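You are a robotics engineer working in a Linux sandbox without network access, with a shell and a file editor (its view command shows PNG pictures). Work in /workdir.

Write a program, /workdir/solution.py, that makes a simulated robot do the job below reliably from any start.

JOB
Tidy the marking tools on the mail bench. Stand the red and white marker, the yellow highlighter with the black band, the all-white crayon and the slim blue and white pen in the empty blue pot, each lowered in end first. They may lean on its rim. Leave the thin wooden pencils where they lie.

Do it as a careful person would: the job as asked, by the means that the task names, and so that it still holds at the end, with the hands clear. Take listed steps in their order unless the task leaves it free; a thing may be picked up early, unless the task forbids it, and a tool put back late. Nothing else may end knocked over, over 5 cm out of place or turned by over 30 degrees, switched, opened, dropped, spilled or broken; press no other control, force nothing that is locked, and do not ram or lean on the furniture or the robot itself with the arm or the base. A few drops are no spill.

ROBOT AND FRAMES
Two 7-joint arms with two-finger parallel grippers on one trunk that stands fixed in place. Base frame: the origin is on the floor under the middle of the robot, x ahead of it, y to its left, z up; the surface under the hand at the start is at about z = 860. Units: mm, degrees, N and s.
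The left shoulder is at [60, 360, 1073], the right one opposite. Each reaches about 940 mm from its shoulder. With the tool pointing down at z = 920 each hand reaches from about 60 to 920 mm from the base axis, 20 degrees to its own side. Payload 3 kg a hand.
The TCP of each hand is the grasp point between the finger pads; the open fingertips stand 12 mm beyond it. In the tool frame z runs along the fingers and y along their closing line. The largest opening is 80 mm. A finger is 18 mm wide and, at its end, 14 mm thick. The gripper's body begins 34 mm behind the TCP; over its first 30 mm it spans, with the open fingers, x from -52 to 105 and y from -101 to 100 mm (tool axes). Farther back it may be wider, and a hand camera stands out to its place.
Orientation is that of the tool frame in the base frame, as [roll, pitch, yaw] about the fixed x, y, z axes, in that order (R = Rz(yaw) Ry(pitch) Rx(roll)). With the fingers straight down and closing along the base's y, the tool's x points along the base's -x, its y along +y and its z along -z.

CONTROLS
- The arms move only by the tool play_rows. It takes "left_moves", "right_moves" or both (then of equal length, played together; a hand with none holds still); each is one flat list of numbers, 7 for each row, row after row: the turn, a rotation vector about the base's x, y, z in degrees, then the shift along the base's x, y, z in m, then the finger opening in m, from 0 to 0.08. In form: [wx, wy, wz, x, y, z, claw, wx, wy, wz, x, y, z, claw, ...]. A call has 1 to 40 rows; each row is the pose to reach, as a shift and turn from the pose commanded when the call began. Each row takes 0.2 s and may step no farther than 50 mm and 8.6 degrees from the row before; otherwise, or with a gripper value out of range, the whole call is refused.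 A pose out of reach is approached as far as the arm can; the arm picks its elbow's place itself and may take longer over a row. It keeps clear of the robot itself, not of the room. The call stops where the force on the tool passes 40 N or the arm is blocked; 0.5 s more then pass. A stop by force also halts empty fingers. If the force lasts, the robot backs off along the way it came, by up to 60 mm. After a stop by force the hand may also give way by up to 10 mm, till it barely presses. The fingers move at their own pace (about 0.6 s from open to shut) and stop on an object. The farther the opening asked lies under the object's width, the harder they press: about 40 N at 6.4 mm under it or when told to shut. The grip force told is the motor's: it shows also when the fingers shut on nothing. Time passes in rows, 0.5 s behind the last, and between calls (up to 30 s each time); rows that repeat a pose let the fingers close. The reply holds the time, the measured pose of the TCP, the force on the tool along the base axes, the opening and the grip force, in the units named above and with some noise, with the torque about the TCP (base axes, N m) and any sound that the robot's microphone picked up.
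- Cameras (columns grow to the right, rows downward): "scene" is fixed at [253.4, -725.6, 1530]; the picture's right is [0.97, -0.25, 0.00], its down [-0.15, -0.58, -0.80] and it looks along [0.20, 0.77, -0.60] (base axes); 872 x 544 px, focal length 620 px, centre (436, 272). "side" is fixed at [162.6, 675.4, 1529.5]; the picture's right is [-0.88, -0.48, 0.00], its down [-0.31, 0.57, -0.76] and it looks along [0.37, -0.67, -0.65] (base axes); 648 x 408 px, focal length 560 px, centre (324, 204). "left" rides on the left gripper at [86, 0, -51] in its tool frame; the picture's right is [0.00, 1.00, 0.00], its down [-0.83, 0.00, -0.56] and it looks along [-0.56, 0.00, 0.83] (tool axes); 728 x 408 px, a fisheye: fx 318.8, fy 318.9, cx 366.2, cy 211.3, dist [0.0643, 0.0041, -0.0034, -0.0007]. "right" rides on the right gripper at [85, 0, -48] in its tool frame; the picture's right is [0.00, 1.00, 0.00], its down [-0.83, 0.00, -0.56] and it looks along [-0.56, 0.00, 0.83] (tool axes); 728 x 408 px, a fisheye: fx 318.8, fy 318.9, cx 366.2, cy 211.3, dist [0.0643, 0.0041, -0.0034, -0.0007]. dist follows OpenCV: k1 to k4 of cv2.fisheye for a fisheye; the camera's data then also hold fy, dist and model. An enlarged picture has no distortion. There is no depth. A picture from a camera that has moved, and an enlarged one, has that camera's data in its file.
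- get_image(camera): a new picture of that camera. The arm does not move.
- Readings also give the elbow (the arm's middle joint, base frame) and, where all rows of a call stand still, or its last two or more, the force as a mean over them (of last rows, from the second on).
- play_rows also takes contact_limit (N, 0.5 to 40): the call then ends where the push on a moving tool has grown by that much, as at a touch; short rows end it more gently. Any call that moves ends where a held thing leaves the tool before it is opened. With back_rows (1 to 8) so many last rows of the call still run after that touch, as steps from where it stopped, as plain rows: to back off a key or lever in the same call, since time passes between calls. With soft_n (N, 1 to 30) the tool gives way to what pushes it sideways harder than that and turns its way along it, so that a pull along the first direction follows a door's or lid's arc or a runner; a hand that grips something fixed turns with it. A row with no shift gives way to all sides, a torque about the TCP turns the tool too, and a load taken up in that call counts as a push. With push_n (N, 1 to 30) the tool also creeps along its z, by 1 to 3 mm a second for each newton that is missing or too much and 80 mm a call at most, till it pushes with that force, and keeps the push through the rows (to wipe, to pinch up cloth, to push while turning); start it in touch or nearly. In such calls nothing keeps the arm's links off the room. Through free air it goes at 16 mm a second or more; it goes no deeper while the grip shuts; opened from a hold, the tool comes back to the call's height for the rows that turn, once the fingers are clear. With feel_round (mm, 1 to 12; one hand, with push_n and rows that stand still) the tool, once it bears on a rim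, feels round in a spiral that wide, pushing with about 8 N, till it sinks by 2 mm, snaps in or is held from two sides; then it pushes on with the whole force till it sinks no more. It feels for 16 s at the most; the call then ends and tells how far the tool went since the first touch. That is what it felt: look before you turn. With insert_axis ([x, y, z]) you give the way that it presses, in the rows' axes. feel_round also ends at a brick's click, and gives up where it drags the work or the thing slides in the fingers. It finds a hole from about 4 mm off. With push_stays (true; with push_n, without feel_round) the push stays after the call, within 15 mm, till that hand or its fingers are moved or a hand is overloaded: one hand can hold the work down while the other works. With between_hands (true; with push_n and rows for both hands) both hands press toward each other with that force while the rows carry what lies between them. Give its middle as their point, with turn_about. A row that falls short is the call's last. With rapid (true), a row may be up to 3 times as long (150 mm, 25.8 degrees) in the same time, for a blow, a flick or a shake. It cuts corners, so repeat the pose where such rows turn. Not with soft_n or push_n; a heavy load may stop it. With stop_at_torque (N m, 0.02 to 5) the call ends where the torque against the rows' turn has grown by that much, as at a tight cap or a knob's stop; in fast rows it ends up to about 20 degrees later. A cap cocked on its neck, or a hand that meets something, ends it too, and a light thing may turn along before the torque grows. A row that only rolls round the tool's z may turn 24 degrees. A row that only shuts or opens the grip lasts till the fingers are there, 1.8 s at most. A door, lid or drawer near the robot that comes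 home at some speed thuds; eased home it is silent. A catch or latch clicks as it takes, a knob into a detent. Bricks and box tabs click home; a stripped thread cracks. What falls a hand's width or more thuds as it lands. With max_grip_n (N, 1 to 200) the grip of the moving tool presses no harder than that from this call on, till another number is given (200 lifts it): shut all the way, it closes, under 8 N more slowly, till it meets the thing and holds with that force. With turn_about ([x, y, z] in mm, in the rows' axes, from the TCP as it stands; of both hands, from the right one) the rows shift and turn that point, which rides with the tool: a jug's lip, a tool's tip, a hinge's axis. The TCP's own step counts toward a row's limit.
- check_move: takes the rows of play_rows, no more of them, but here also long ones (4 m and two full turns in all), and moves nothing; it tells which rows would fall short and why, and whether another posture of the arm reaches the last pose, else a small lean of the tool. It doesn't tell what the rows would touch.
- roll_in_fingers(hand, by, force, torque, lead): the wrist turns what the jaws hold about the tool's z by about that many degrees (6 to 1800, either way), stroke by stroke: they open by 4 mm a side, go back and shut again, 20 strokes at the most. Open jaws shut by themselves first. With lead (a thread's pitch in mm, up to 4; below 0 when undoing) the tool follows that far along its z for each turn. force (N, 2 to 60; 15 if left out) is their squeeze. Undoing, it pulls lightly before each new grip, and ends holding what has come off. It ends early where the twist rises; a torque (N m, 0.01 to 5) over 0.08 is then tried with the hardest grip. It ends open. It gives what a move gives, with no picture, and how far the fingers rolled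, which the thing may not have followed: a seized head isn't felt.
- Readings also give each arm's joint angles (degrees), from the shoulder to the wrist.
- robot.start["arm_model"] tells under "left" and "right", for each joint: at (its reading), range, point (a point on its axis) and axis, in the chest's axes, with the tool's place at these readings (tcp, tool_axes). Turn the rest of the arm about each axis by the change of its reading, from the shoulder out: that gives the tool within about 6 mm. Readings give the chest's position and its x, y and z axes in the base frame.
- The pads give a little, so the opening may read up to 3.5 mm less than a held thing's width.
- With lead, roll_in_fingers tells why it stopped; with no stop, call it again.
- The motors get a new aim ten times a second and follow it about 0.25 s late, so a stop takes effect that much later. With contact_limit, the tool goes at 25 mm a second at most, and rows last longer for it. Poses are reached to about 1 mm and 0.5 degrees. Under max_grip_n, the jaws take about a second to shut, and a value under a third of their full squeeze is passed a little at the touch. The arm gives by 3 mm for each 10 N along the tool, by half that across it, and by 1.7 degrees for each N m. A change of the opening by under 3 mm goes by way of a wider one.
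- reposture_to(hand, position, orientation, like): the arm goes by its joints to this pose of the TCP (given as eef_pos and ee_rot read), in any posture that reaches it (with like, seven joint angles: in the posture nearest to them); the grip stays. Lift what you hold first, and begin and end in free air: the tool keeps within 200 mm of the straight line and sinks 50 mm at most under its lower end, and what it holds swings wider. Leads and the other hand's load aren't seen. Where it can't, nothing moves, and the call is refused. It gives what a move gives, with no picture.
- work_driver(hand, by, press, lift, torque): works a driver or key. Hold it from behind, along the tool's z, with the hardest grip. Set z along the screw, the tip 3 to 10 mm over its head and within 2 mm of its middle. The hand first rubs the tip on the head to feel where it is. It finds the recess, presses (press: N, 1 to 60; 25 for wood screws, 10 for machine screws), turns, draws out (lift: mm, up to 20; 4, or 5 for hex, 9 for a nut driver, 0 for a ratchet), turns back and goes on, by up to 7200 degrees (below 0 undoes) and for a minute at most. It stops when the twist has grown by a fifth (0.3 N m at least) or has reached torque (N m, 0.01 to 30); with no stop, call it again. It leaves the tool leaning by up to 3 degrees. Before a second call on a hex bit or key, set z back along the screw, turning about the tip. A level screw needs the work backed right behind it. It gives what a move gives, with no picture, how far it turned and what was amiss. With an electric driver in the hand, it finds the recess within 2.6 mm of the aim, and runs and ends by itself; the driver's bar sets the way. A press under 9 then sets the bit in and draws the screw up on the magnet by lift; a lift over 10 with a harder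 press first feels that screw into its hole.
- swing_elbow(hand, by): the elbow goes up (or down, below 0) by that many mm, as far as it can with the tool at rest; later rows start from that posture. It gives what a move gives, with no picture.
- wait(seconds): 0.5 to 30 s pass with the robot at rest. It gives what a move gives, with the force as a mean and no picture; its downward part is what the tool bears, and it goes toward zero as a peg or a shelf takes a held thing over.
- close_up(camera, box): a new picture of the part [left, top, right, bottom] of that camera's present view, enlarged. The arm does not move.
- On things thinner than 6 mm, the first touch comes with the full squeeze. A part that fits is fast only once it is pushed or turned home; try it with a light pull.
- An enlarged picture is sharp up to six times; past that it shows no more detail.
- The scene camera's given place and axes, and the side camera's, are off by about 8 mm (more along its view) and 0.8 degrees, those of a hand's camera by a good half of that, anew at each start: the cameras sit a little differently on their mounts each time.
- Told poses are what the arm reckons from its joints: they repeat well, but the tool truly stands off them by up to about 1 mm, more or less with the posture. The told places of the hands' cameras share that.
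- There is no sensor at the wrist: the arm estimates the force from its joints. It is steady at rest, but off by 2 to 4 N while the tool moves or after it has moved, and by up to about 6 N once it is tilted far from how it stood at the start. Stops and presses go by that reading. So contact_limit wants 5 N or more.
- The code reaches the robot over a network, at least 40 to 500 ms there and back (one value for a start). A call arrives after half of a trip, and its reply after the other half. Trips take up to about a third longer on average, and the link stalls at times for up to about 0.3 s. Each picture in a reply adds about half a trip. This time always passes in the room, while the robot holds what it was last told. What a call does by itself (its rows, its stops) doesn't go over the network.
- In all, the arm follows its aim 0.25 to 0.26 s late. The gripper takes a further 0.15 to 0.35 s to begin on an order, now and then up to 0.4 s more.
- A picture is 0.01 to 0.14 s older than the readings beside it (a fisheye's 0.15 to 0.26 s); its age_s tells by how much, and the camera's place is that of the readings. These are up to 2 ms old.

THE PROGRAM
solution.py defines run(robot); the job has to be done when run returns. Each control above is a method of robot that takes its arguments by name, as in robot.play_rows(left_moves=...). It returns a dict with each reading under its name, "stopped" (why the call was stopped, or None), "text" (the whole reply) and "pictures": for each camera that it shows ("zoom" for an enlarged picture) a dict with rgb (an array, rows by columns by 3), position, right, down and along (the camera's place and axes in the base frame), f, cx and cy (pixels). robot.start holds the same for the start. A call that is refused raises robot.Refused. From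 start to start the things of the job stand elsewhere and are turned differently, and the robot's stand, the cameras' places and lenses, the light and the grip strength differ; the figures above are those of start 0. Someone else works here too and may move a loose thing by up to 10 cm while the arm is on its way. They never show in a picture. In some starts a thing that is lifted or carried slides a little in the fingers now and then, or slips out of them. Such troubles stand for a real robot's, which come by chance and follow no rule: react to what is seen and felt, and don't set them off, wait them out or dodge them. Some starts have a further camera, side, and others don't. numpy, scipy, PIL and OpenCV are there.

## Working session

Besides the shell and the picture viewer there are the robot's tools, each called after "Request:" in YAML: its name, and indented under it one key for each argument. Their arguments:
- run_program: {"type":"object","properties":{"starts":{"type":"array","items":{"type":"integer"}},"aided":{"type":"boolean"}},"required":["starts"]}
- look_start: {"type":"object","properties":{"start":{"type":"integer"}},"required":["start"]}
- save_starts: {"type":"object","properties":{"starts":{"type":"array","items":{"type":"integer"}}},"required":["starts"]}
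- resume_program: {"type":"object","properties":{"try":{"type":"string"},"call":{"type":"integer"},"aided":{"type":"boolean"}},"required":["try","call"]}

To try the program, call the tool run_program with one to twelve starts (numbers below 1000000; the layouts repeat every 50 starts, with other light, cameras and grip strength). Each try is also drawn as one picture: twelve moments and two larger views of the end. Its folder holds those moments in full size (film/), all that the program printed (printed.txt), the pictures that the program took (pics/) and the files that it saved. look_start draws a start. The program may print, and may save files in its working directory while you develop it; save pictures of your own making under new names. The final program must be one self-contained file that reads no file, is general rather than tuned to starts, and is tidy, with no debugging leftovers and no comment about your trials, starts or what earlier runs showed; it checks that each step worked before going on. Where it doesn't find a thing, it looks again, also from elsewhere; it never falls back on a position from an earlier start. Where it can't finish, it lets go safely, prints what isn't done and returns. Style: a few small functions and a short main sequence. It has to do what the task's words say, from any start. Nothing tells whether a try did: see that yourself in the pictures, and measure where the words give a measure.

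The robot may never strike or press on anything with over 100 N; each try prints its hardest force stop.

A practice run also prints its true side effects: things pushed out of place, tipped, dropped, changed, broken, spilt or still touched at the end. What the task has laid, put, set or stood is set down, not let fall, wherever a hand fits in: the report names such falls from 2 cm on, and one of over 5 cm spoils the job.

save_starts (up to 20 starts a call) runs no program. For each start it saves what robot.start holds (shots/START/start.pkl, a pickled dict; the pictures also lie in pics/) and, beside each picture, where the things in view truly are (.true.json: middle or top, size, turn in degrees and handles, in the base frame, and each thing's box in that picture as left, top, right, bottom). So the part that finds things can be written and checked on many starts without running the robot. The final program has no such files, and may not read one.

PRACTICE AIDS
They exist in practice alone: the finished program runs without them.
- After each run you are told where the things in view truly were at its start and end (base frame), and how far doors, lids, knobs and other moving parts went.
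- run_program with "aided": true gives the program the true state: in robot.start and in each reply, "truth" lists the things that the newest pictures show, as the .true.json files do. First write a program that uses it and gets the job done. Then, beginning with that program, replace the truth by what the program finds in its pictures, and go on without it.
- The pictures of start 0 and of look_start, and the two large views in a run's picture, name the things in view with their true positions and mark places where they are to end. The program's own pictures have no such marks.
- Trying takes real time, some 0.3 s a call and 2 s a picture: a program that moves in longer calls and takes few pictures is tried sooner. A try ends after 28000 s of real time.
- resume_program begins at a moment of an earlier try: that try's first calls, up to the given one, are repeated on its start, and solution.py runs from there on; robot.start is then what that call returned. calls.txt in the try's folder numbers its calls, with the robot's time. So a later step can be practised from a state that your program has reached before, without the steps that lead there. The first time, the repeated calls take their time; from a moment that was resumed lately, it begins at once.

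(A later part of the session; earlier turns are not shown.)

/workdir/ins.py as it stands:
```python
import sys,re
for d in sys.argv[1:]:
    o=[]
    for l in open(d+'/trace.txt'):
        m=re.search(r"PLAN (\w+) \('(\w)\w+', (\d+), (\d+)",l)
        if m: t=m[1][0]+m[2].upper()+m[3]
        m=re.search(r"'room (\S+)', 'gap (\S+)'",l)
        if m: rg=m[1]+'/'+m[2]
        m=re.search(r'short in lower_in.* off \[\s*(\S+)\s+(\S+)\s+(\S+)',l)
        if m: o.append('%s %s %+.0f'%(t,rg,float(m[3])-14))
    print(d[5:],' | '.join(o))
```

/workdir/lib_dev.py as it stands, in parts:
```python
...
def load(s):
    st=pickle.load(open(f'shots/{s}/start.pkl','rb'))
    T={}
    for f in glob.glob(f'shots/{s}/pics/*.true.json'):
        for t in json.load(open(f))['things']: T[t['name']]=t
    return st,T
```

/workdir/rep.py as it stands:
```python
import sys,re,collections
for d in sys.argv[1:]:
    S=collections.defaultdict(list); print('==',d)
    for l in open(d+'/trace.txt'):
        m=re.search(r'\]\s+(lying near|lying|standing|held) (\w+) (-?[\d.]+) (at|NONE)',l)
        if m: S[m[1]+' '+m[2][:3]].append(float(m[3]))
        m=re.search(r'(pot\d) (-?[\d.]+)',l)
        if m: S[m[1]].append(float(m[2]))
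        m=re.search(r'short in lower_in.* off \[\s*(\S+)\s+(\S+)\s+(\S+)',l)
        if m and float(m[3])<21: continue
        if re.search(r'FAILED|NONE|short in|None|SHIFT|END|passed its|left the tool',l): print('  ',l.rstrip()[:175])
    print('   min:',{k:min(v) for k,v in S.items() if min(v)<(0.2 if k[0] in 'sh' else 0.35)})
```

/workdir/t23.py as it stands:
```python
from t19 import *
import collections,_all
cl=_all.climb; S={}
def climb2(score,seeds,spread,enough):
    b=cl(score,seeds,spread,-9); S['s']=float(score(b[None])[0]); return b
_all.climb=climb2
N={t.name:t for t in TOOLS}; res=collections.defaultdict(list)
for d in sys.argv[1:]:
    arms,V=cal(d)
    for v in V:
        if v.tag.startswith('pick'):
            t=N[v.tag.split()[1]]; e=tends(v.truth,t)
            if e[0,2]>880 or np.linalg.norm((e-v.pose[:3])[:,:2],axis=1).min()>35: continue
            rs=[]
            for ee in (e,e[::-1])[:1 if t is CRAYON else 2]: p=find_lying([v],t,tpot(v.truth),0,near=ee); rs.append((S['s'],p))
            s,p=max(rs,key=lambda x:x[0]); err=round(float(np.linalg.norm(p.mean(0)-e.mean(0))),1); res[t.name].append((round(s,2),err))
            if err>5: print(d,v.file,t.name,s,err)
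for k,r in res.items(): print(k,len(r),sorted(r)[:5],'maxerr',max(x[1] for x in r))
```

```bash
cd /workdir; echo "--- o0"; cat o0.txt; echo "--- o1"; cat o1.txt; echo "--- job"; cat /tmp/bash_jobs.1000/80bf0bfd33bc/stdout /tmp/bash_jobs.1000/80bf0bfd33bc/stderr; ps aux | grep t23 | head; free -g; grep -n "seeds_in_line\|on_floor" final.py
```

```text
--- o0
--- o1
marker 35 [(0.37, 2.3), (0.4, 0.6), (0.41, 1.1), (0.43, 0.6), (0.43, 0.8)] maxerr 2.3
highlighter 39 [(0.34, 1.0), (0.35, 3.5), (0.38, 3.0), (0.39, 2.9), (0.41, 0.8)] maxerr 3.6
crayon 33 [(0.09, 4.1), (0.1, 0.9), (0.15, 1.8), (0.16, 3.1), (0.21, 2.1)] maxerr 4.1
pen 36 [(0.28, 1.9), (0.34, 0.5), (0.48, 2.8), (0.49, 2.0), (0.5, 1.7)] maxerr 2.8
--- job
831 final.py
marker 35 [(0.37, 2.3), (0.4, 0.6), (0.41, 1.1), (0.43, 0.6), (0.43, 0.8)] maxerr 2.3
highlighter 39 [(0.34, 1.0), (0.35, 3.5), (0.38, 3.0), (0.39, 2.9), (0.41, 0.8)] maxerr 3.6
crayon 33 [(0.09, 4.1), (0.1, 0.9), (0.15, 1.8), (0.16, 3.1), (0.21, 2.1)] maxerr 4.1
pen 36 [(0.28, 1.9), (0.34, 0.5), (0.48, 2.8), (0.49, 2.0), (0.5, 1.7)] maxerr 2.8
agent     4479  0.0  0.0   4320  2612 ?        S    20:56   0:00 grep t23
               total        used        free      shared  buff/cache   available
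Mem:               3           0           3           0           0           3
Swap:              0           0           0
413:    best = climb(score, lying_seeds(views, tool) if near is None else seeds_in_line(near), [6, 6, 4], enough)
417:def seeds_in_line(ends):
756:    on_floor = touched and arm.holds(tool) and (arm.pose - down)[:3] @ rising < 15
757:    if not on_floor or pot_has_moved(bench.watch(arm), bench.pot):
```

```bash
cd /workdir && export OMP_NUM_THREADS=1 OPENBLAS_NUM_THREADS=1; time (for d in runs/009_*; do echo $d; python3 t23.py $d | grep -v "^marker\|^highl\|^pen"; done)
```

```text
runs/009_start50
crayon 3 [(0.28, 2.2), (0.36, 1.9), (0.42, 1.4)] maxerr 2.2
runs/009_start54
crayon 3 [(0.23, 1.5), (0.27, 2.5), (0.35, 1.8)] maxerr 2.5
runs/009_start57
crayon 3 [(0.09, 4.3), (0.2, 3.4), (0.31, 3.7)] maxerr 4.3
runs/009_start61
crayon 3 [(0.22, 2.9), (0.33, 2.7), (0.45, 2.3)] maxerr 2.9
runs/009_start62
crayon 3 [(0.12, 4.5), (0.14, 4.4), (0.22, 4.4)] maxerr 4.5
runs/009_start63
crayon 3 [(0.1, 2.6), (0.33, 1.6), (0.42, 0.8)] maxerr 2.6
runs/009_start64
crayon 6 [(0.17, 2.0), (0.18, 1.3), (0.18, 1.9), (0.23, 1.7), (0.42, 1.5)] maxerr 2.0
runs/009_start65
crayon 3 [(0.15, 2.5), (0.35, 3.3), (0.41, 2.7)] maxerr 3.3
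real	1m13.717s
user	1m8.445s
sys	0m3.234s
```

```bash
cd /workdir && python3 - <<'EOF'
import json,glob,collections
R=collections.defaultdict(set)
for f in glob.glob('shots/*/pics/*.true.json'):
    J=json.load(open(f)); J=J if isinstance(J,list) else J.get('things',J)
    for t in J:
        if 'pencil' in t['name'] and t['name']!='pencil pot': R[int(f.split('/')[1])].add((t['name'],tuple(t.get('centre',t.get('middle')))))
for k in sorted(R): print(k,R[k])
print(len(glob.glob('shots/*')))
EOF
```

```text
20
```

View /workdir/start0/pics/000_side.png

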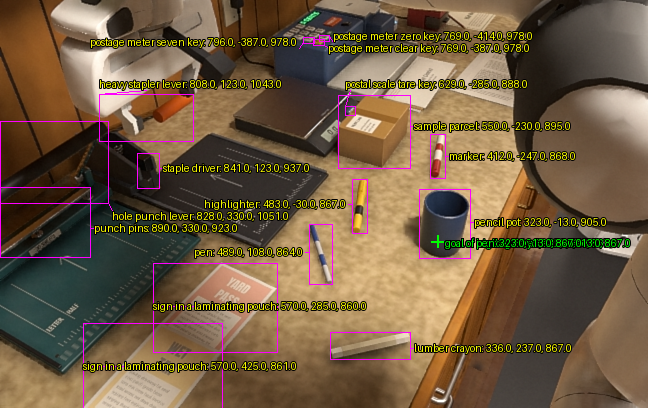

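Request:
run_program:
  starts: [100,103,105,108,111,112,114,116,119,152]
  aided: true

```text
start 100: the program ran to its end; ended at 713 s after 290 calls; force stops 0; side effects: none; picture: runs/012_start100/film.png
truly, at the start (base frame, mm): marker middle [412.0, -247.0, 868.0], turned 105.0 degrees; pencil pot middle [323.0, -13.0, 905.0], turned -148.0 degrees; highlighter middle [483.0, -30.0, 867.0], turned -69.0 degrees; lumber crayon middle [336.0, 237.0, 867.0], turned 43.0 degrees; pen middle [489.0, 108.0, 864.0], turned -48.0 degrees; postage meter clear key middle [769.0, -387.0, 978.0], slid to -0.0 (shut 0.0, open 3.0); sample parcel middle [550.0, -230.0, 895.0], turned -88.0 degrees; postal scale tare key middle [629.0, -285.0, 888.0], slid to -0.0 (shut 0.0, open 3.0); postage meter zero key middle [769.0, -414.0, 978.0], slid to -0.0 (shut 0.0, open 3.0); postage meter seven key middle [796.0, -387.0, 978.0], slid to -0.0 (shut 0.0, open 3.0); hole punch lever middle [828.0, 330.0, 1051.0], turned to -0.0 degrees (shut 0.0, open 36.0); postage meter enter key middle [769.0, -441.0, 978.0], slid to -0.0 (shut 0.0, open 3.0); postage meter eight key middle [796.0, -414.0, 978.0], slid to -0.0 (shut 0.0, open 3.0); sign in a laminating pouch middle [570.0, 285.0, 860.0], turned 178.0 degrees; postage meter four key middle [823.0, -387.0, 978.0], slid to -0.0 (shut 0.0, open 3.0); postal scale middle [722.0, -230.0, 882.0], turned -90.0 degrees
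truly, at the end (base frame, mm): marker middle [314.0, -29.0, 931.0], turned -76.0 degrees; pencil pot middle [323.0, -13.0, 905.0], turned -148.0 degrees; highlighter middle [331.0, -25.0, 931.0], turned 51.0 degrees; lumber crayon middle [317.0, -2.0, 919.0], turned 177.0 degrees; pen middle [320.0, 14.0, 932.0], turned -6.0 degrees; sealed letter middle [557.0, -523.0, 870.0], turned -88.0 degrees; sealed letter middle [557.0, -519.0, 866.0], turned -90.0 degrees; sealed letter middle [557.0, -515.0, 862.0], turned -92.0 degrees; sign in a laminating pouch middle [570.0, 425.0, 861.0], turned -179.0 degrees; contract middle [375.0, -660.0, 862.0], turned 177.0 degrees; postage meter power switch middle [758.0, -505.0, 979.0], turned to 12.0 degrees (shut -12.0, open 12.0)
truly, parts that move: postage meter clear key slides from 0 (shut) to 3 (open) mm: -0 at the start, -0 to -0 on the way, -0 at the end; postal scale tare key slides from 0 (shut) to 3 (open) mm: -0 at the start, -0 to -0 on the way, -0 at the end; postage meter zero key slides from 0 (shut) to 3 (open) mm: -0 at the start, -0 to -0 on the way, -0 at the end; postage meter seven key slides from 0 (shut) to 3 (open) mm: -0 at the start, -0 to -0 on the way, -0 at the end; hole punch lever turns from 0 (shut) to 36 (open) degrees: -0 at the start, -0 to -0 on the way, -0 at the end; postage meter enter key slides from 0 (shut) to 3 (open) mm: -0 at the start, -0 to -0 on the way, -0 at the end; postage meter eight key slides from 0 (shut) to 3 (open) mm: -0 at the start, -0 to -0 on the way, -0 at the end; postage meter four key slides from 0 (shut) to 3 (open) mm: -0 at the start, -0 to -0 on the way, -0 at the end

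start 103: the program ran to its end; ended at 490 s after 197 calls; force stops 0; side effects: none; picture: runs/012_start103/film.png
truly, at the start (base frame, mm): marker middle [457.0, -161.0, 868.0], turned 79.0 degrees; pencil pot middle [630.0, -120.0, 905.0], turned -23.0 degrees; highlighter middle [612.0, -256.0, 867.0], turned -180.0 degrees; lumber crayon middle [551.0, 264.0, 867.0], turned 169.0 degrees; pen middle [649.0, 249.0, 864.0], turned 110.0 degrees; sample parcel middle [750.0, -180.0, 895.0], turned -88.0 degrees; postal scale tare key middle [829.0, -235.0, 888.0], slid to -0.0 (shut 0.0, open 3.0); sealed letter middle [757.0, -473.0, 870.0], turned -88.0 degrees; sealed letter middle [757.0, -469.0, 866.0], turned -90.0 degrees; sealed letter middle [757.0, -465.0, 862.0], turned -92.0 degrees
truly, at the end (base frame, mm): marker middle [615.0, -133.0, 932.0], turned -79.0 degrees; pencil pot middle [630.0, -120.0, 905.0], turned -22.0 degrees; highlighter middle [623.0, -112.0, 926.0], turned 151.0 degrees; lumber crayon middle [642.0, -99.0, 921.0], turned 164.0 degrees; pen middle [626.0, -98.0, 932.0], turned -175.0 degrees; contract middle [575.0, -610.0, 862.0], turned 177.0 degrees
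truly, parts that move: postal scale tare key slides from 0 (shut) to 3 (open) mm: -0 at the start, -0 to -0 on the way, -0 at the end; combs drawer slides from 0 (shut) to 368 (open) mm: 0 at the start, 0 to 0 on the way, 0 at the end; postage meter clear key slides from 0 (shut) to 3 (open) mm: -0 at the start, -0 to -0 on the way, -0 at the end; postage meter zero key slides from 0 (shut) to 3 (open) mm: -0 at the start, -0 to -0 on the way, -0 at the end; postage meter seven key slides from 0 (shut) to 3 (open) mm: -0 at the start, -0 to -0 on the way, -0 at the end; postage meter eight key slides from 0 (shut) to 3 (open) mm: -0 at the start, -0 to -0 on the way, -0 at the end; postage meter four key slides from 0 (shut) to 3 (open) mm: -0 at the start, -0 to -0 on the way, -0 at the end; heavy stapler lever turns from 0 (shut) to 24 (open) degrees: -0 at the start, -0 to -0 on the way, -0 at the end

start 105: the program ran to its end; ended at 578 s after 236 calls; force stops 0; side effects: none; picture: runs/012_start105/film.png
truly, at the start (base frame, mm): marker middle [339.0, -200.0, 868.0], turned 94.0 degrees; pencil pot middle [347.0, 136.0, 905.0], turned 151.0 degrees; highlighter middle [359.0, -353.0, 867.0], turned 58.0 degrees; lumber crayon middle [542.0, 80.0, 867.0], turned 98.0 degrees; pen middle [458.0, 303.0, 864.0], turned -39.0 degrees; sample parcel middle [600.0, -280.0, 895.0], turned -88.0 degrees; postal scale tare key middle [679.0, -335.0, 888.0], slid to -0.0 (shut 0.0, open 3.0); postage meter clear key middle [819.0, -437.0, 978.0], slid to -0.0 (shut 0.0, open 3.0); hole punch lever middle [877.0, 280.0, 1051.0], turned to -0.0 degrees (shut 0.0, open 36.0); postage meter zero key middle [819.0, -464.0, 978.0], slid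 to -0.0 (shut 0.0, open 3.0); postage meter seven key middle [846.0, -437.0, 978.0], slid to -0.0 (shut 0.0, open 3.0); postage meter enter key middle [819.0, -491.0, 978.0], slid to -0.0 (shut 0.0, open 3.0); sign in a laminating pouch middle [620.0, 235.0, 860.0], turned 178.0 degrees; postage meter eight key middle [846.0, -464.0, 978.0], slid to -0.0 (shut 0.0, open 3.0); postal scale middle [773.0, -280.0, 882.0], turned -90.0 degrees; sign in a laminating pouch middle [620.0, 375.0, 861.0], turned -179.0 degrees
truly, at the end (base frame, mm): marker middle [347.0, 120.0, 930.0], turned -42.0 degrees; pencil pot middle [347.0, 136.0, 905.0], turned 151.0 degrees; highlighter middle [358.0, 146.0, 929.0], turned -101.0 degrees; lumber crayon middle [344.0, 151.0, 921.0], turned 116.0 degrees; pen middle [338.0, 132.0, 928.0], turned -68.0 degrees; sealed letter middle [607.0, -573.0, 870.0], turned -88.0 degrees; sealed letter middle [607.0, -569.0, 866.0], turned -90.0 degrees; sealed letter middle [607.0, -565.0, 862.0], turned -92.0 degrees; contract middle [425.0, -710.0, 862.0], turned 177.0 degrees; sample parcel middle [600.0, -280.0, 895.0], turned -88.0 degrees; bid middle [425.0, 720.0, 862.0], turned -176.0 degrees
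truly, parts that move: postal scale tare key slides from 0 (shut) to 3 (open) mm: -0 at the start, -0 to -0 on the way, -0 at the end; postage meter clear key slides from 0 (shut) to 3 (open) mm: -0 at the start, -0 to -0 on the way, -0 at the end; hole punch lever turns from 0 (shut) to 36 (open) degrees: -0 at the start, -0 to -0 on the way, -0 at the end; postage meter zero key slides from 0 (shut) to 3 (open) mm: -0 at the start, -0 to -0 on the way, -0 at the end; postage meter seven key slides from 0 (shut) to 3 (open) mm: -0 at the start, -0 to -0 on the way, -0 at the end; postage meter enter key slides from 0 (shut) to 3 (open) mm: -0 at the start, -0 to -0 on the way, -0 at the end; postage meter eight key slides from 0 (shut) to 3 (open) mm: -0 at the start, -0 to -0 on the way, -0 at the end; heavy stapler lever turns from 0 (shut) to 24 (open) degrees: -0 at the start, -0 to -0 on the way, -0 at the end

start 108: the program ran to its end; ended at 560 s after 232 calls; force stops 0; side effects: none; picture: runs/012_start108/film.png
truly, at the start (base frame, mm): marker middle [359.0, -179.0, 868.0], turned -149.0 degrees; pencil pot middle [533.0, -109.0, 905.0], turned -9.0 degrees; highlighter middle [474.0, -438.0, 867.0], turned -63.0 degrees; lumber crayon middle [509.0, 186.0, 867.0], turned -116.0 degrees; pen middle [371.0, 315.0, 864.0], turned 174.0 degrees; sample parcel middle [600.0, -330.0, 895.0], turned -88.0 degrees; postal scale tare key middle [679.0, -385.0, 888.0], slid to -0.0 (shut 0.0, open 3.0); postage meter clear key middle [819.0, -487.0, 978.0], slid to -0.0 (shut 0.0, open 3.0); hole punch lever middle [877.0, 230.0, 1051.0], turned to -0.0 degrees (shut 0.0, open 36.0); sign in a laminating pouch middle [620.0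, 185.0, 860.0], turned 178.0 degrees; postal scale middle [773.0, -330.0, 882.0], turned -90.0 degrees; postage meter zero key middle [819.0, -514.0, 978.0], slid to -0.0 (shut 0.0, open 3.0); postage meter seven key middle [846.0, -487.0, 978.0], slid to -0.0 (shut 0.0, open 3.0); heavy stapler lever middle [858.0, 23.0, 1043.0], turned to -0.0 degrees (shut 0.0, open 24.0); sign in a laminating pouch middle [620.0, 325.0, 861.0], turned -179.0 degrees; postage meter eight key middle [846.0, -514.0, 978.0], slid to -0.0 (shut 0.0, open 3.0)
truly, at the end (base frame, mm): marker middle [515.0, -108.0, 931.0], turned 99.0 degrees; pencil pot middle [533.0, -109.0, 905.0], turned -9.0 degrees; highlighter middle [547.0, -122.0, 931.0], turned -166.0 degrees; lumber crayon middle [538.0, -99.0, 922.0], turned 13.0 degrees; pen middle [515.0, -92.0, 931.0], turned 20.0 degrees; bid middle [425.0, 670.0, 862.0], turned -176.0 degrees; sample parcel middle [600.0, -330.0, 895.0], turned -88.0 degrees; sealed letter middle [607.0, -623.0, 870.0], turned -88.0 degrees; sealed letter middle [607.0, -619.0, 866.0], turned -90.0 degrees
truly, parts that move: postal scale tare key slides from 0 (shut) to 3 (open) mm: -0 at the start, -0 to -0 on the way, -0 at the end; postage meter clear key slides from 0 (shut) to 3 (open) mm: -0 at the start, -0 to -0 on the way, -0 at the end; hole punch lever turns from 0 (shut) to 36 (open) degrees: -0 at the start, -0 to -0 on the way, -0 at the end; postage meter zero key slides from 0 (shut) to 3 (open) mm: -0 at the start, -0 to -0 on the way, -0 at the end; postage meter seven key slides from 0 (shut) to 3 (open) mm: -0 at the start, -0 to -0 on the way, -0 at the end; heavy stapler lever turns from 0 (shut) to 24 (open) degrees: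 -0 at the start, -0 to -0 on the way, -0 at the end; postage meter eight key slides from 0 (shut) to 3 (open) mm: -0 at the start, -0 to -0 on the way, -0 at the end; laminator power switch turns from -12 (shut) to 12 (open) degrees: -12 at the start, -12 to -12 on the way, -12 at the end

start 111: the program ran to its end; ended at 577 s after 232 calls; force stops 0; side effects: none; picture: runs/012_start111/film.png
truly, at the start (base frame, mm): marker middle [454.0, -119.0, 868.0], turned -27.0 degrees; pencil pot middle [368.0, 141.0, 905.0], turned 101.0 degrees; highlighter middle [374.0, -289.0, 867.0], turned 137.0 degrees; lumber crayon middle [309.0, 315.0, 867.0], turned 42.0 degrees; pen middle [465.0, 167.0, 864.0], turned 97.0 degrees; hole punch lever middle [828.0, 280.0, 1051.0], turned to -0.0 degrees (shut 0.0, open 36.0); sign in a laminating pouch middle [570.0, 235.0, 860.0], turned 178.0 degrees; postage meter clear key middle [769.0, -437.0, 978.0], slid to -0.0 (shut 0.0, open 3.0); heavy stapler lever middle [808.0, 73.0, 1043.0], turned to -0.0 degrees (shut 0.0, open 24.0); sign in a laminating pouch middle [570.0, 375.0, 861.0], turned -179.0 degrees; sample parcel middle [550.0, -280.0, 895.0], turned -88.0 degrees; postage meter seven key middle [796.0, -437.0, 978.0], slid to -0.0 (shut 0.0, open 3.0); postage meter zero key middle [769.0, -464.0, 978.0], slid to -0.0 (shut 0.0, open 3.0); postal scale tare key middle [629.0, -335.0, 888.0], slid to -0.0 (shut 0.0, open 3.0); postage meter four key middle [823.0, -437.0, 978.0], slid to -0.0 (shut 0.0, open 3.0); postal scale middle [722.0, -280.0, 882.0], turned -90.0 degrees
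truly, at the end (base frame, mm): marker middle [349.0, 139.0, 931.0], turned -63.0 degrees; pencil pot middle [368.0, 141.0, 905.0], turned 101.0 degrees; highlighter middle [371.0, 126.0, 931.0], turned 117.0 degrees; lumber crayon middle [387.0, 148.0, 921.0], turned 64.0 degrees; pen middle [356.0, 160.0, 931.0], turned -40.0 degrees; sealed letter middle [557.0, -573.0, 870.0], turned -88.0 degrees; sealed letter middle [557.0, -569.0, 866.0], turned -90.0 degrees; sealed letter middle [557.0, -565.0, 862.0], turned -92.0 degrees; sample parcel middle [550.0, -280.0, 895.0], turned -88.0 degrees; sign in a laminating pouch middle [570.0, 375.0, 861.0], turned -179.0 degrees; contract middle [375.0, -710.0, 862.0], turned 177.0 degrees; postal scale tare key middle [629.0, -335.0, 888.0], slid to -0.0 (shut 0.0, open 3.0); bid middle [375.0, 720.0, 862.0], turned -176.0 degrees; postage meter power switch middle [758.0, -555.0, 979.0], turned to 12.0 degrees (shut -12.0, open 12.0)
truly, parts that move: hole punch lever turns from 0 (shut) to 36 (open) degrees: -0 at the start, -0 to -0 on the way, -0 at the end; postage meter clear key slides from 0 (shut) to 3 (open) mm: -0 at the start, -0 to -0 on the way, -0 at the end; heavy stapler lever turns from 0 (shut) to 24 (open) degrees: -0 at the start, -0 to -0 on the way, -0 at the end; postage meter seven key slides from 0 (shut) to 3 (open) mm: -0 at the start, -0 to -0 on the way, -0 at the end; postage meter zero key slides from 0 (shut) to 3 (open) mm: -0 at the start, -0 to -0 on the way, -0 at the end; postal scale tare key slides from 0 (shut) to 3 (open) mm: -0 at the start, -0 to -0 on the way, -0 at the end; postage meter four key slides from 0 (shut) to 3 (open) mm: -0 at the start, -0 to -0 on the way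, -0 at the end; postage meter power switch turns from -12 (shut) to 12 (open) degrees: 12 at the start, 12 to 12 on the way, 12 at the end

start 112: the program ran to its end; ended at 470 s after 202 calls; force stops 0; side effects: none; picture: runs/012_start112/film.png
truly, at the start (base frame, mm): marker middle [269.0, -63.0, 868.0], turned -88.0 degrees; pencil pot middle [327.0, 116.0, 905.0], turned -50.0 degrees; highlighter middle [394.0, -189.0, 867.0], turned -38.0 degrees; lumber crayon middle [502.0, -14.0, 867.0], turned -43.0 degrees; pen middle [333.0, 369.0, 864.0], turned -42.0 degrees; hole punch lever middle [828.0, 280.0, 1051.0], turned to -0.0 degrees (shut 0.0, open 36.0); sign in a laminating pouch middle [570.0, 375.0, 861.0], turned -179.0 degrees; laminator power switch middle [774.0, 530.0, 952.0], turned to -12.0 degrees (shut -12.0, open 12.0); sign in a laminating pouch middle [570.0, 235.0, 860.0], turned 178.0 degrees; sample parcel middle [550.0, -280.0, 895.0], turned -88.0 degrees; heavy stapler lever middle [808.0, 73.0, 1043.0], turned to -0.0 degrees (shut 0.0, open 24.0); postal scale tare key middle [629.0, -335.0, 888.0], slid to -0.0 (shut 0.0, open 3.0); laminator middle [800.0, 635.0, 905.0], turned -90.0 degrees; punch pins middle [890.0, 280.0, 923.0], slid to 0.0 (shut -1.0, open 14.0); postal scale middle [722.0, -280.0, 882.0], turned -90.0 degrees; hole punch middle [808.0, 280.0, 901.0], turned -90.0 degrees
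truly, at the end (base frame, mm): marker middle [351.0, 105.0, 932.0], turned 156.0 degrees; pencil pot middle [329.0, 112.0, 905.0], turned -45.0 degrees; highlighter middle [334.0, 93.0, 931.0], turned 120.0 degrees; lumber crayon middle [347.0, 128.0, 921.0], turned 142.0 degrees; pen middle [323.0, 104.0, 924.0], turned -113.0 degrees; sealed letter middle [557.0, -573.0, 870.0], turned -88.0 degrees; sealed letter middle [557.0, -569.0, 866.0], turned -90.0 degrees; sealed letter middle [557.0, -565.0, 862.0], turned -92.0 degrees; sample parcel middle [550.0, -280.0, 895.0], turned -88.0 degrees; sign in a laminating pouch middle [570.0, 375.0, 861.0], turned -179.0 degrees; contract middle [375.0, -710.0, 862.0], turned 177.0 degrees; postal scale tare key middle [629.0, -335.0, 888.0], slid to -0.0 (shut 0.0, open 3.0); bid middle [375.0, 720.0, 862.0], turned -176.0 degrees; postage meter power switch middle [758.0, -555.0, 979.0], turned to 12.0 degrees (shut -12.0, open 12.0)
truly, parts that move: hole punch lever turns from 0 (shut) to 36 (open) degrees: -0 at the start, -0 to -0 on the way, -0 at the end; laminator power switch turns from -12 (shut) to 12 (open) degrees: -12 at the start, -12 to -12 on the way, -12 at the end; heavy stapler lever turns from 0 (shut) to 24 (open) degrees: -0 at the start, -0 to -0 on the way, -0 at the end; postal scale tare key slides from 0 (shut) to 3 (open) mm: -0 at the start, -0 to -0 on the way, -0 at the end; punch pins slides from -1 (shut) to 14 (open) mm: 0 at the start, 0 to 0 on the way, 0 at the end; postage meter power switch turns from -12 (shut) to 12 (open) degrees: 12 at the start, 12 to 12 on the way, 12 at the end; staple driver slides from -1 (shut) to 13 (open) mm: 0 at the start, 0 to 0 on the way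, 0 at the end; postage meter four key slides from 0 (shut) to 3 (open) mm: -0 at the start, -0 to -0 on the way, -0 at the end

start 114: the program ran to its end; ended at 465 s after 179 calls; force stops 0; side effects: none; picture: runs/012_start114/film.png
truly, at the start (base frame, mm): marker middle [555.0, -214.0, 868.0], turned -85.0 degrees; pencil pot middle [512.0, -51.0, 905.0], turned 166.0 degrees; highlighter middle [393.0, -449.0, 867.0], turned -66.0 degrees; lumber crayon middle [364.0, 218.0, 867.0], turned 93.0 degrees; pen middle [596.0, 110.0, 864.0], turned 85.0 degrees; sample parcel middle [650.0, -380.0, 895.0], turned -88.0 degrees; sign in a laminating pouch middle [670.0, 135.0, 860.0], turned 178.0 degrees; sign in a laminating pouch middle [670.0, 275.0, 861.0], turned -179.0 degrees; postal scale tare key middle [729.0, -435.0, 888.0], slid to -0.0 (shut 0.0, open 3.0); hole punch lever middle [927.0, 180.0, 1051.0], turned to -0.0 degrees (shut 0.0, open 36.0); heavy stapler lever middle [908.0, -27.0, 1043.0], turned to -0.0 degrees (shut 0.0, open 24.0)
truly, at the end (base frame, mm): marker middle [502.0, -68.0, 932.0], turned 120.0 degrees; pencil pot middle [512.0, -51.0, 905.0], turned 166.0 degrees; highlighter middle [518.0, -61.0, 932.0], turned -50.0 degrees; lumber crayon middle [519.0, -41.0, 922.0], turned 63.0 degrees; pen middle [499.0, -33.0, 931.0], turned -52.0 degrees; bid middle [475.0, 620.0, 862.0], turned -176.0 degrees; sample parcel middle [650.0, -380.0, 895.0], turned -88.0 degrees
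truly, parts that move: postal scale tare key slides from 0 (shut) to 3 (open) mm: -0 at the start, -0 to -0 on the way, -0 at the end; hole punch lever turns from 0 (shut) to 36 (open) degrees: -0 at the start, -0 to -0 on the way, -0 at the end; heavy stapler lever turns from 0 (shut) to 24 (open) degrees: -0 at the start, -0 to -0 on the way, -0 at the end; laminator power switch turns from -12 (shut) to 12 (open) degrees: -12 at the start, -12 to -12 on the way, -12 at the end; laminator front upper roller turns from 0 (shut) to 360 (open) degrees: 0 at the start, 0 to 0 on the way, 0 at the end; staple driver slides from -1 (shut) to 13 (open) mm: 0 at the start, 0 to 0 on the way, 0 at the end; combs drawer slides from 0 (shut) to 368 (open) mm: 0 at the start, 0 to 0 on the way, 0 at the end; postage meter clear key slides from 0 (shut) to 3 (open) mm: -0 at the start, -0 to -0 on the way, -0 at the end

start 116: the program ran to its end; ended at 532 s after 236 calls; force stops 0; side effects: none; picture: runs/012_start116/film.png
truly, at the start (base frame, mm): marker middle [315.0, 27.0, 868.0], turned -76.0 degrees; pencil pot middle [382.0, 274.0, 905.0], turned 34.0 degrees; highlighter middle [349.0, -360.0, 867.0], turned 29.0 degrees; lumber crayon middle [546.0, 66.0, 867.0], turned -2.0 degrees; pen middle [462.0, 320.0, 864.0], turned -98.0 degrees; sample parcel middle [600.0, -230.0, 895.0], turned -88.0 degrees; postal scale tare key middle [679.0, -285.0, 888.0], slid to -0.0 (shut 0.0, open 3.0); sign in a laminating pouch middle [620.0, 425.0, 861.0], turned -179.0 degrees; sign in a laminating pouch middle [620.0, 285.0, 860.0], turned 178.0 degrees; postal scale middle [772.0, -230.0, 882.0], turned -90.0 degrees; hole punch lever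 middle [878.0, 330.0, 1051.0], turned to -0.0 degrees (shut 0.0, open 36.0); heavy stapler lever middle [858.0, 123.0, 1043.0], turned to -0.0 degrees (shut 0.0, open 24.0); postage meter clear key middle [819.0, -387.0, 978.0], slid to -0.0 (shut 0.0, open 3.0); postage meter seven key middle [846.0, -387.0, 978.0], slid to -0.0 (shut 0.0, open 3.0); postage meter zero key middle [819.0, -414.0, 978.0], slid to -0.0 (shut 0.0, open 3.0); postage meter four key middle [873.0, -387.0, 978.0], slid to -0.0 (shut 0.0, open 3.0)
truly, at the end (base frame, mm): marker middle [364.0, 276.0, 931.0], turned 60.0 degrees; pencil pot middle [382.0, 274.0, 905.0], turned 34.0 degrees; highlighter middle [399.0, 262.0, 931.0], turned -27.0 degrees; lumber crayon middle [397.0, 292.0, 921.0], turned 130.0 degrees; pen middle [370.0, 294.0, 931.0], turned -21.0 degrees; bid middle [425.0, 770.0, 862.0], turned -176.0 degrees; contract middle [425.0, -660.0, 862.0], turned 177.0 degrees; sealed letter middle [607.0, -523.0, 870.0], turned -88.0 degrees; sealed letter middle [607.0, -519.0, 866.0], turned -90.0 degrees; sealed letter middle [607.0, -515.0, 862.0], turned -92.0 degrees
truly, parts that move: postal scale tare key slides from 0 (shut) to 3 (open) mm: -0 at the start, -0 to -0 on the way, -0 at the end; hole punch lever turns from 0 (shut) to 36 (open) degrees: -0 at the start, -0 to -0 on the way, -0 at the end; heavy stapler lever turns from 0 (shut) to 24 (open) degrees: -0 at the start, -0 to -0 on the way, -0 at the end; postage meter clear key slides from 0 (shut) to 3 (open) mm: -0 at the start, -0 to -0 on the way, -0 at the end; postage meter seven key slides from 0 (shut) to 3 (open) mm: -0 at the start, -0 to -0 on the way, -0 at the end; postage meter zero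 key slides from 0 (shut) to 3 (open) mm: -0 at the start, -0 to -0 on the way, -0 at the end; postage meter four key slides from 0 (shut) to 3 (open) mm: -0 at the start, -0 to -0 on the way, -0 at the end; laminator power switch turns from -12 (shut) to 12 (open) degrees: -12 at the start, -12 to -12 on the way, -12 at the end

start 119: the program ran to its end; ended at 622 s after 229 calls; force stops 0; side effects: none; picture: runs/012_start119/film.png
truly, at the start (base frame, mm): marker middle [374.0, -49.0, 868.0], turned 24.0 degrees; pencil pot middle [312.0, 239.0, 905.0], turned 172.0 degrees; highlighter middle [270.0, -195.0, 867.0], turned -107.0 degrees; lumber crayon middle [334.0, 139.0, 867.0], turned 154.0 degrees; pen middle [440.0, 290.0, 864.0], turned 3.0 degrees; hole punch lever middle [827.0, 330.0, 1051.0], turned to -0.0 degrees (shut 0.0, open 36.0); sample parcel middle [550.0, -230.0, 895.0], turned -88.0 degrees; sign in a laminating pouch middle [570.0, 425.0, 861.0], turned -179.0 degrees; heavy stapler lever middle [808.0, 123.0, 1043.0], turned to -0.0 degrees (shut 0.0, open 24.0); sign in a laminating pouch middle [570.0, 285.0, 860.0], turned 178.0 degrees; laminator power switch middle [774.0, 580.0, 952.0], turned to -12.0 degrees (shut -12.0, open 12.0); postal scale tare key middle [629.0, -285.0, 888.0], slid to -0.0 (shut 0.0, open 3.0); postal scale middle [723.0, -230.0, 882.0], turned -90.0 degrees; punch pins middle [890.0, 330.0, 923.0], slid to 0.0 (shut -1.0, open 14.0); hole punch middle [807.0, 330.0, 901.0], turned -90.0 degrees; staple driver middle [841.0, 123.0, 937.0], slid to 0.0 (shut -1.0, open 13.0)
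truly, at the end (base frame, mm): marker middle [301.0, 223.0, 932.0], turned -70.0 degrees; pencil pot middle [312.0, 239.0, 905.0], turned 172.0 degrees; highlighter middle [326.0, 226.0, 931.0], turned 151.0 degrees; lumber crayon middle [323.0, 255.0, 921.0], turned 121.0 degrees; pen middle [293.0, 235.0, 928.0], turned -129.0 degrees; sealed letter middle [557.0, -523.0, 870.0], turned -88.0 degrees; sealed letter middle [557.0, -519.0, 866.0], turned -90.0 degrees; sealed letter middle [557.0, -515.0, 862.0], turned -92.0 degrees; contract middle [375.0, -660.0, 862.0], turned 177.0 degrees; bid middle [375.0, 770.0, 862.0], turned -176.0 degrees; sign in a laminating pouch middle [570.0, 425.0, 861.0], turned -179.0 degrees; postage meter power switch middle [758.0, -505.0, 979.0], turned to 12.0 degrees (shut -12.0, open 12.0)
truly, parts that move: hole punch lever turns from 0 (shut) to 36 (open) degrees: -0 at the start, -0 to -0 on the way, -0 at the end; heavy stapler lever turns from 0 (shut) to 24 (open) degrees: -0 at the start, -0 to -0 on the way, -0 at the end; laminator power switch turns from -12 (shut) to 12 (open) degrees: -12 at the start, -12 to -12 on the way, -12 at the end; postal scale tare key slides from 0 (shut) to 3 (open) mm: -0 at the start, -0 to -0 on the way, -0 at the end; punch pins slides from -1 (shut) to 14 (open) mm: 0 at the start, 0 to 0 on the way, 0 at the end; staple driver slides from -1 (shut) to 13 (open) mm: 0 at the start, 0 to 0 on the way, 0 at the end; postage meter power switch turns from -12 (shut) to 12 (open) degrees: 12 at the start, 12 to 12 on the way, 12 at the end; postage meter clear key slides from 0 (shut) to 3 (open) mm: -0 at the start, -0 to -0 on the way, -0 at the end

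start 152: the program ran to its end; ended at 555 s after 229 calls; force stops 0; side effects: none; picture: runs/012_start152/film.png
truly, at the start (base frame, mm): marker middle [300.0, -8.0, 868.0], turned -92.0 degrees; pencil pot middle [529.0, 31.0, 905.0], turned -110.0 degrees; highlighter middle [490.0, -246.0, 867.0], turned -119.0 degrees; lumber crayon middle [346.0, -32.0, 867.0], turned 75.0 degrees; pen middle [420.0, 169.0, 864.0], turned 6.0 degrees; sample parcel middle [600.0, -280.0, 895.0], turned -88.0 degrees; postal scale tare key middle [679.0, -335.0, 888.0], slid to -0.0 (shut 0.0, open 3.0); postal scale middle [772.0, -280.0, 882.0], turned -90.0 degrees; postage meter clear key middle [819.0, -437.0, 978.0], slid to -0.0 (shut 0.0, open 3.0); postage meter seven key middle [846.0, -437.0, 978.0], slid to -0.0 (shut 0.0, open 3.0); postage meter zero key middle [819.0, -464.0, 978.0], slid to -0.0 (shut 0.0, open 3.0); postage meter eight key middle [846.0, -464.0, 978.0], slid to -0.0 (shut 0.0, open 3.0); postage meter four key middle [873.0, -437.0, 978.0], slid to -0.0 (shut 0.0, open 3.0); postage meter enter key middle [819.0, -491.0, 978.0], slid to -0.0 (shut 0.0, open 3.0); postage meter five key middle [873.0, -464.0, 978.0], slid to -0.0 (shut 0.0, open 3.0); postage meter nine key middle [846.0, -491.0, 978.0], slid to -0.0 (shut 0.0, open 3.0)
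truly, at the end (base frame, mm): marker middle [513.0, 20.0, 932.0], turned 99.0 degrees; pencil pot middle [529.0, 31.0, 905.0], turned -110.0 degrees; highlighter middle [529.0, 40.0, 925.0], turned 86.0 degrees; lumber crayon middle [551.0, 31.0, 921.0], turned -54.0 degrees; pen middle [509.0, 44.0, 931.0], turned 19.0 degrees; sealed letter middle [607.0, -573.0, 870.0], turned -88.0 degrees; sealed letter middle [607.0, -569.0, 866.0], turned -90.0 degrees; sealed letter middle [607.0, -565.0, 862.0], turned -92.0 degrees; contract middle [425.0, -710.0, 862.0], turned 177.0 degrees; sample parcel middle [600.0, -280.0, 895.0], turned -88.0 degrees; bid middle [425.0, 720.0, 862.0], turned -176.0 degrees
truly, parts that move: postal scale tare key slides from 0 (shut) to 3 (open) mm: -0 at the start, -0 to -0 on the way, -0 at the end; postage meter clear key slides from 0 (shut) to 3 (open) mm: -0 at the start, -0 to -0 on the way, -0 at the end; postage meter seven key slides from 0 (shut) to 3 (open) mm: -0 at the start, -0 to -0 on the way, -0 at the end; postage meter zero key slides from 0 (shut) to 3 (open) mm: -0 at the start, -0 to -0 on the way, -0 at the end; postage meter eight key slides from 0 (shut) to 3 (open) mm: -0 at the start, -0 to -0 on the way, -0 at the end; postage meter four key slides from 0 (shut) to 3 (open) mm: -0 at the start, -0 to -0 on the way, -0 at the end; postage meter enter key slides from 0 (shut) to 3 (open) mm: -0 at the start, -0 to -0 on the way, -0 at the end; postage meter five key slides from 0 (shut) to 3 (open) mm: -0 at the start, -0 to -0 on the way, -0 at the end
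```

```bash
cd /workdir; python3 rep.py runs/012_*; python3 ins.py runs/012_*; cat runs/012_*/printed.txt
```

```text
== runs/012_start100
   [83 207s]       stop: stopped in row 7 (right hand): the held thing left the tool; the commanded pose is now the measured one []
   [83 207s]       move fell short in pick right [ 462.6   24.5 1077.2  180.1  -44.8  290.7] off [-0.7  0.7  2.2  0.   0.3  0.1] [ 17.5  22.1  45.9  97.4 -46.5 101.9 -40.1] w 0.0
   [83 207s]   pick FAILED w 0.0
   [87 216s] tidy highlighter FAILED
   [173 433s]       stop: stopped in row 8 (left hand): the held thing left the tool; the commanded pose is now the measured one []
   [173 433s]       move fell short in pick left [ 389.5  272.3 1072.1  180.1  -44.6  223.5] off [-0.3  0.5 -2.9  0.6  0.6 -0.6] [-34.8 -18.5  30.3 136.4  33.1  99.1  28. ] w 0.0
   [173 433s]   pick FAILED w 0.0
   [178 443s] tidy crayon FAILED
   [290 713s] END cpu 137
   min: {'lying cra': 0.26, 'lying near cra': 0.3, 'held cra': 0.14}
== runs/012_start103
   [158 397s]   place None
   [197 490s] END cpu 99
   min: {'lying near cra': 0.23, 'standing cra': 0.18}
== runs/012_start105
   [85 224s]       stop: stopped in row 19 (right hand): the held thing left the tool; the commanded pose is now the measured one ['heard: thud']
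   [85 224s]       move fell short in check_grip right [ 396.2   75.2 1132.9  172.    36.6  320.4] off [  5.4 -58.7  -9.1   1.3 -12.9 -12.8] [  12.9    6.3   28.9  104.8   31.4  
   [92 237s] tidy highlighter FAILED
   [236 578s] END cpu 120
   min: {'lying hig': 0.28, 'pot1': 0.26, 'standing mar': 0.19, 'lying near cra': 0.25, 'standing cra': 0.17}
== runs/012_start108
   [118 294s]       stop: stopped in row 7 (left hand): the held thing left the tool; the commanded pose is now the measured one []
   [118 294s]       move fell short in pick left [ 484.7  141.3 1065.8  180.4  -44.8   62.5] off [-0.3 -0.6 -9.2  0.   0.2 -0.3] [ -0.3  -6.4  41.5 129.2 -41.   73.4 -58.1] w 0.0
   [118 294s]   pick FAILED w 0.0
   [122 302s] tidy crayon FAILED
   [232 560s] END cpu 113
   min: {'lying cra': 0.3, 'pot1': 0.34, 'lying near cra': 0.12, 'held cra': 0.15, 'standing cra': 0.15}
== runs/012_start111
   [80 216s]   pick FAILED w 33.2
   [85 228s] tidy highlighter FAILED
   [127 336s]   pot1 -0.03 NONE
   [232 577s] END cpu 122
   min: {'lying cra': 0.27, 'pot1': -0.03, 'lying near cra': 0.22, 'standing cra': 0.19}
== runs/012_start112
   [92 224s]       move fell short in lower_in left [ 352.4  113.7 1046.1  186.3   46.8   69.3] off [ 6.1 -0.5 80.3 -0.3 -0.1 -0. ] [   4.1  -23.5   15.4  150.4   54.5   75.2 -12
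   [93 226s]   lower FAILED
   [202 470s] END cpu 91
   min: {'pot1': 0.32, 'lying near cra': 0.14}
== runs/012_start114
   [179 464s] END cpu 85
   min: {'lying cra': 0.22, 'standing mar': 0.17, 'standing hig': 0.16, 'lying near cra': 0.16, 'held cra': 0.14, 'standing cra': 0.16, 'lying near pen': 0.32}
== runs/012_start116
   [119 279s]   lying near crayon -0.09 NONE [550.   65.9  -8.8]
   [119 279s]   pick FAILED w 32.3
   [123 288s] tidy crayon FAILED
   [236 532s] END cpu 110
   min: {'lying near cra': -0.09, 'standing cra': 0.14}
== runs/012_start119
   [46 142s]   lying near marker -0.09 NONE [485.7  16.8  33.3]
   [46 142s]   pick FAILED w 33.5
   [50 151s] tidy marker FAILED
   [229 622s] END cpu 132
   min: {'pot1': 0.29, 'lying near mar': -0.09, 'lying near cra': 0.27, 'standing cra': 0.15}
== runs/012_start152
   [45 120s]       move fell short in pick right [301.3  47.4 891.  180.3 -45.2 268.2] off [-0.6 -1.1 15.   0.3 -0.2 -0. ] [ 17.6  43.4  56.2 106.7 -40.3 100.    4.9] w 34.3
   [45 120s]   pick FAILED w 34.3
   [49 128s] tidy marker FAILED
   [229 555s] END cpu 114
   min: {'lying mar': 0.32, 'lying cra': 0.26, 'standing hig': 0.19, 'lying near cra': 0.29}
012_start100 mR45 12.4/6.5 +2 | hL37 6.5/6.4 +2 | cL45 3.3/3.5 +2 | pL45 11.2/0.3 +0
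012_start103 mR45 13.0/6.5 +3 | hL45 5.6/3.5 +2 | cL37 3.4/2.7 +0 | pL45 5.1/1.7 +2
012_start105 mR29 12.8/6.5 +2 | hL37 10.9/3.5 +2 | cR37 1.3/3.6 +3 | pL45 7.1/1.8 +1
012_start108 mR29 15.2/6.5 +1 | hR45 6.3/6.6 +1 | cL45 1.9/6.6 +2 | pL45 6.1/3.6 +0
012_start111 mL45 15.5/6.5 +1 | hL45 6.3/6.6 +3 | cL45 4.2/6.7 +2 | pL45 5.2/5.4 +0
012_start112 mR20 15.1/6.5 +1 | hL45 11.2/6.7 +66 | hL45 3.8/2.5 +1 | cL10 3.8/3.5 +2 | pL45 8.5/6.7 +2
012_start114 mR20 14.2/6.5 +2 | hR45 7.2/6.7 +2 | cL45 6.3/3.5 +1 | pL20 7.0/3.4 +1
012_start116 mL45 17.4/6.5 +1 | hR45 6.3/6.8 +4 | cL45 5.6/3.5 -1 | pL45 4.9/1.7 +0
012_start119 mR45 13.5/6.5 +2 | hR45 6.0/2.8 +1 | cL37 5.2/6.7 +1 | pL37 3.9/3.0 +1
012_start152 mR37 11.9/6.5 +1 | hR45 5.5/3.5 +2 | cR45 0.7/3.5 +3 | pR45 5.9/3.6 +1
```

```bash
cd /workdir && sed -n '9,42p' runs/012_start112/trace.txt | grep -v "lying near\|pot1" | cut -c1-200; echo; grep -B7 -A12 "place None" runs/012_start103/trace.txt | grep -v "pot1" | cut -c1-200; echo; grep -B6 -A8 "pick FAILED" runs/012_start152/trace.txt | cut -c1-170
```

```text
[39 96s] PLAN marker ('right', 20, 20, array([268., -14., 876., 180., -20., 272.]), array([317.,  94., 979., 174.,  77., 274.]))
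[48 125s]   pick ok w 12.2
[49 125s]   place (array([317.,  93., 979., 174.,  78., 274.]), 'room 14.9', 'gap 6.5')
[52 129s]   held marker 0.43 at [ 321.5   86.1 1094.9] err [ 0.5 -0.9 -0.1] [ 0.1 -0.1 -0.8 -0.4]
[53 129s]   place (array([316.,  94., 979., 169.,  78., 263.]), 'room 15.1', 'gap 6.5')
[55 140s]       stop: stopped in row 5 (right hand): the force on the tool changed by as much as was asked; the commanded pose now l []
[55 140s]       move fell short in lower_in right [315.9  93.9 980.4 169.   77.5 262.3] off [ 0.6 -1.8 15.2 -0.4 -0.2 -0.5] [  17.4    0.3   31.8  148.8  125.6   57.1 -152.3] w 12.2
[59 146s]   lower ok
[73 175s]   pot4 0.71 at [327.2 116.1] err [0.2 0.1]
[73 175s]   standing marker 0.33 at [315.3 100.8 931.8] err [ 0.3 -0.2 -0.2] [-16.4  -0.2 -10.8 -19.6   2.1  -1. ]
[73 175s] tidy marker ok
[74 175s] PLAN highlighter ('left', 45, 20, array([ 355., -159.,  876.,  180.,  -45.,  -38.]), array([347., 112., 980., 186.,  47.,  65.]))
[84 210s]   pick ok w 11.6
[85 210s]   place (array([348., 112., 980., 186.,  47.,  65.]), 'room 11.0', 'gap 6.7')
[89 216s]   held highlighter 0.44 at [ 352.2  102.8 1095.7] err [-0.8 -1.2  0.7] [-1.2  0.4  0.9 -0.4]
[90 216s]   place (array([348., 114., 980., 187.,  47.,  69.]), 'room 11.2', 'gap 6.7')
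[92 224s]       stop: stopped in row 3 (left hand): the force on the tool changed by as much as was asked; the commanded pose now li []
[92 224s]       move fell short in lower_in left [ 352.4  113.7 1046.1  186.3   46.8   69.3] off [ 6.1 -0.5 80.3 -0.3 -0.1 -0. ] [   4.1  -23.5   15.4  150.4   54.5   75.2 -121.9] w 11.6
[93 226s]   lower FAILED
[107 256s]   pot4 0.73 at [329. 112.] err [-0.  0.]
[107 256s]   standing marker 0.3 at [350.2 103.6 932.3] err [-0.8  0.6  0.3] [15.  -5.3 22.9 -9.3  1.2 -1. ]
[108 256s]   place (array([340.,  97., 978., 189.,  52.,  27.]), 'room 2.2', 'gap 3.5')

[148 375s]   lying near pen 0.64 at [649.4 248.8 864.5] err [ 0.4 -0.2  0.5]
[150 382s]   lying near pen 0.6 at [649.5 248.9 864.5] err [ 0.5 -0.1  0.5]
[152 387s]   lying near pen 0.53 at [649.7 249.1 864.5] err [0.7 0.1 0.5]
[154 392s]   pick ok w 6.5
[155 392s]   place (array([ 634., -114.,  979.,  168.,   47.,   51.]), 'room 4.4', 'gap 3.2')
[158 397s]   held pen 0.55 at [ 616.9 -112.7 1093.5] err [-1.1 -0.7  0.5] [ 0.  -0.1  1.5  3. ]
[158 397s]   place None
[172 431s]   pot4 0.57 at [ 630.7 -119.7] err [0.7 0.3]
[172 431s]   standing marker 0.24 at [ 615.4 -133.3  933. ] err [ 0.4 -0.3  1. ] [-18.3  -0.1 -14.5 -17.1   2.9   1. ]
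[172 431s]   standing highlighter 0.26 at [ 622.8 -111.3  925.3] err [-0.2  0.7 -0.7] [ 19.8  -6.7 -19.3  14.6   1.6   1. ]
[172 431s]   standing crayon 0.25 at [641.7 -97.9 921.5] err [-0.3  1.1  0.5] [ 9.5 23.2 11.7 21.1  0.   1. ]
[173 431s]   place (array([618., -96., 982., 182.,  37., 181.]), 'room 3.9', 'gap 1.7')
[176 441s]   held pen 0.55 at [ 639.   -91.7 1095. ] err [-0.  -0.7 -0. ] [ 1.   1.3 -0.2 -0.4]
[177 441s]   place (array([619., -96., 983., 182.,  37., 183.]), 'room 5.1', 'gap 1.7')
[179 452s]       stop: stopped in row 5 (left hand): the force on the tool changed by as much as was asked; the commanded pose now li []
[179 452s]       move fell short in lower_in left [618.6 -96.3 984.7 182.   37.  182.6] off [ 1.  -0.1 15.8 -0.2 -0.3 -0.2] [  5.   33.6  43.5 101.4 -73.9  45.2  92.1] w 6.5
[183 458s]   lower ok

[39 96s] PLAN marker ('right', 45, 12, array([302.,  48., 876., 180., -45., 267.]), array([519.,   6., 987., 178.,  53., 278.]))
[41 108s]   pot1 0.84 at [529.   29.9] err [ 0.  -1.1]
[42 108s]   lying near marker 0.47 at [298.7  -9.3 868. ] err [-1.3 -1.3  0. ]
[44 116s]   lying near marker 0.44 at [300.1  -9.  868. ] err [ 0.1 -1.   0. ]
[45 120s]       stop: stopped in row 2 (right hand): the force on the tool changed by as much as was asked; the commanded pose now l []
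[45 120s]       move fell short in pick right [301.3  47.4 891.  180.3 -45.2 268.2] off [-0.6 -1.1 15.   0.3 -0.2 -0. ] [ 17.6  43.4  56.2 106.7 -40.3 100.    4.9] w 34.3
[45 120s]   pick FAILED w 34.3
[49 128s] tidy marker FAILED
[76 175s]   parcel at [ 596. -280.] err [-4.  0.] front err -2
[76 175s]   pot8 0.87 at [529.   30.1] err [-0.  -0.9]
[76 175s]   lying marker 0.48 at [326.6  44.1 868. ] err [-0.4 -1.9  0. ]
[76 175s]   lying highlighter 0.52 at [ 488.5 -246.8  867.5] err [-1.5 -0.8  0.5]
[76 175s]   lying crayon 0.27 at [344.6 -30.4 867. ] err [-1.4  1.6  0. ]
[76 175s]   lying pen 0.58 at [420.  168.  864.5] err [ 0.  -1.   0.5]
[87 228s]   pot4 0.81 at [528.8  29.9] err [-0.2 -1.1]
```

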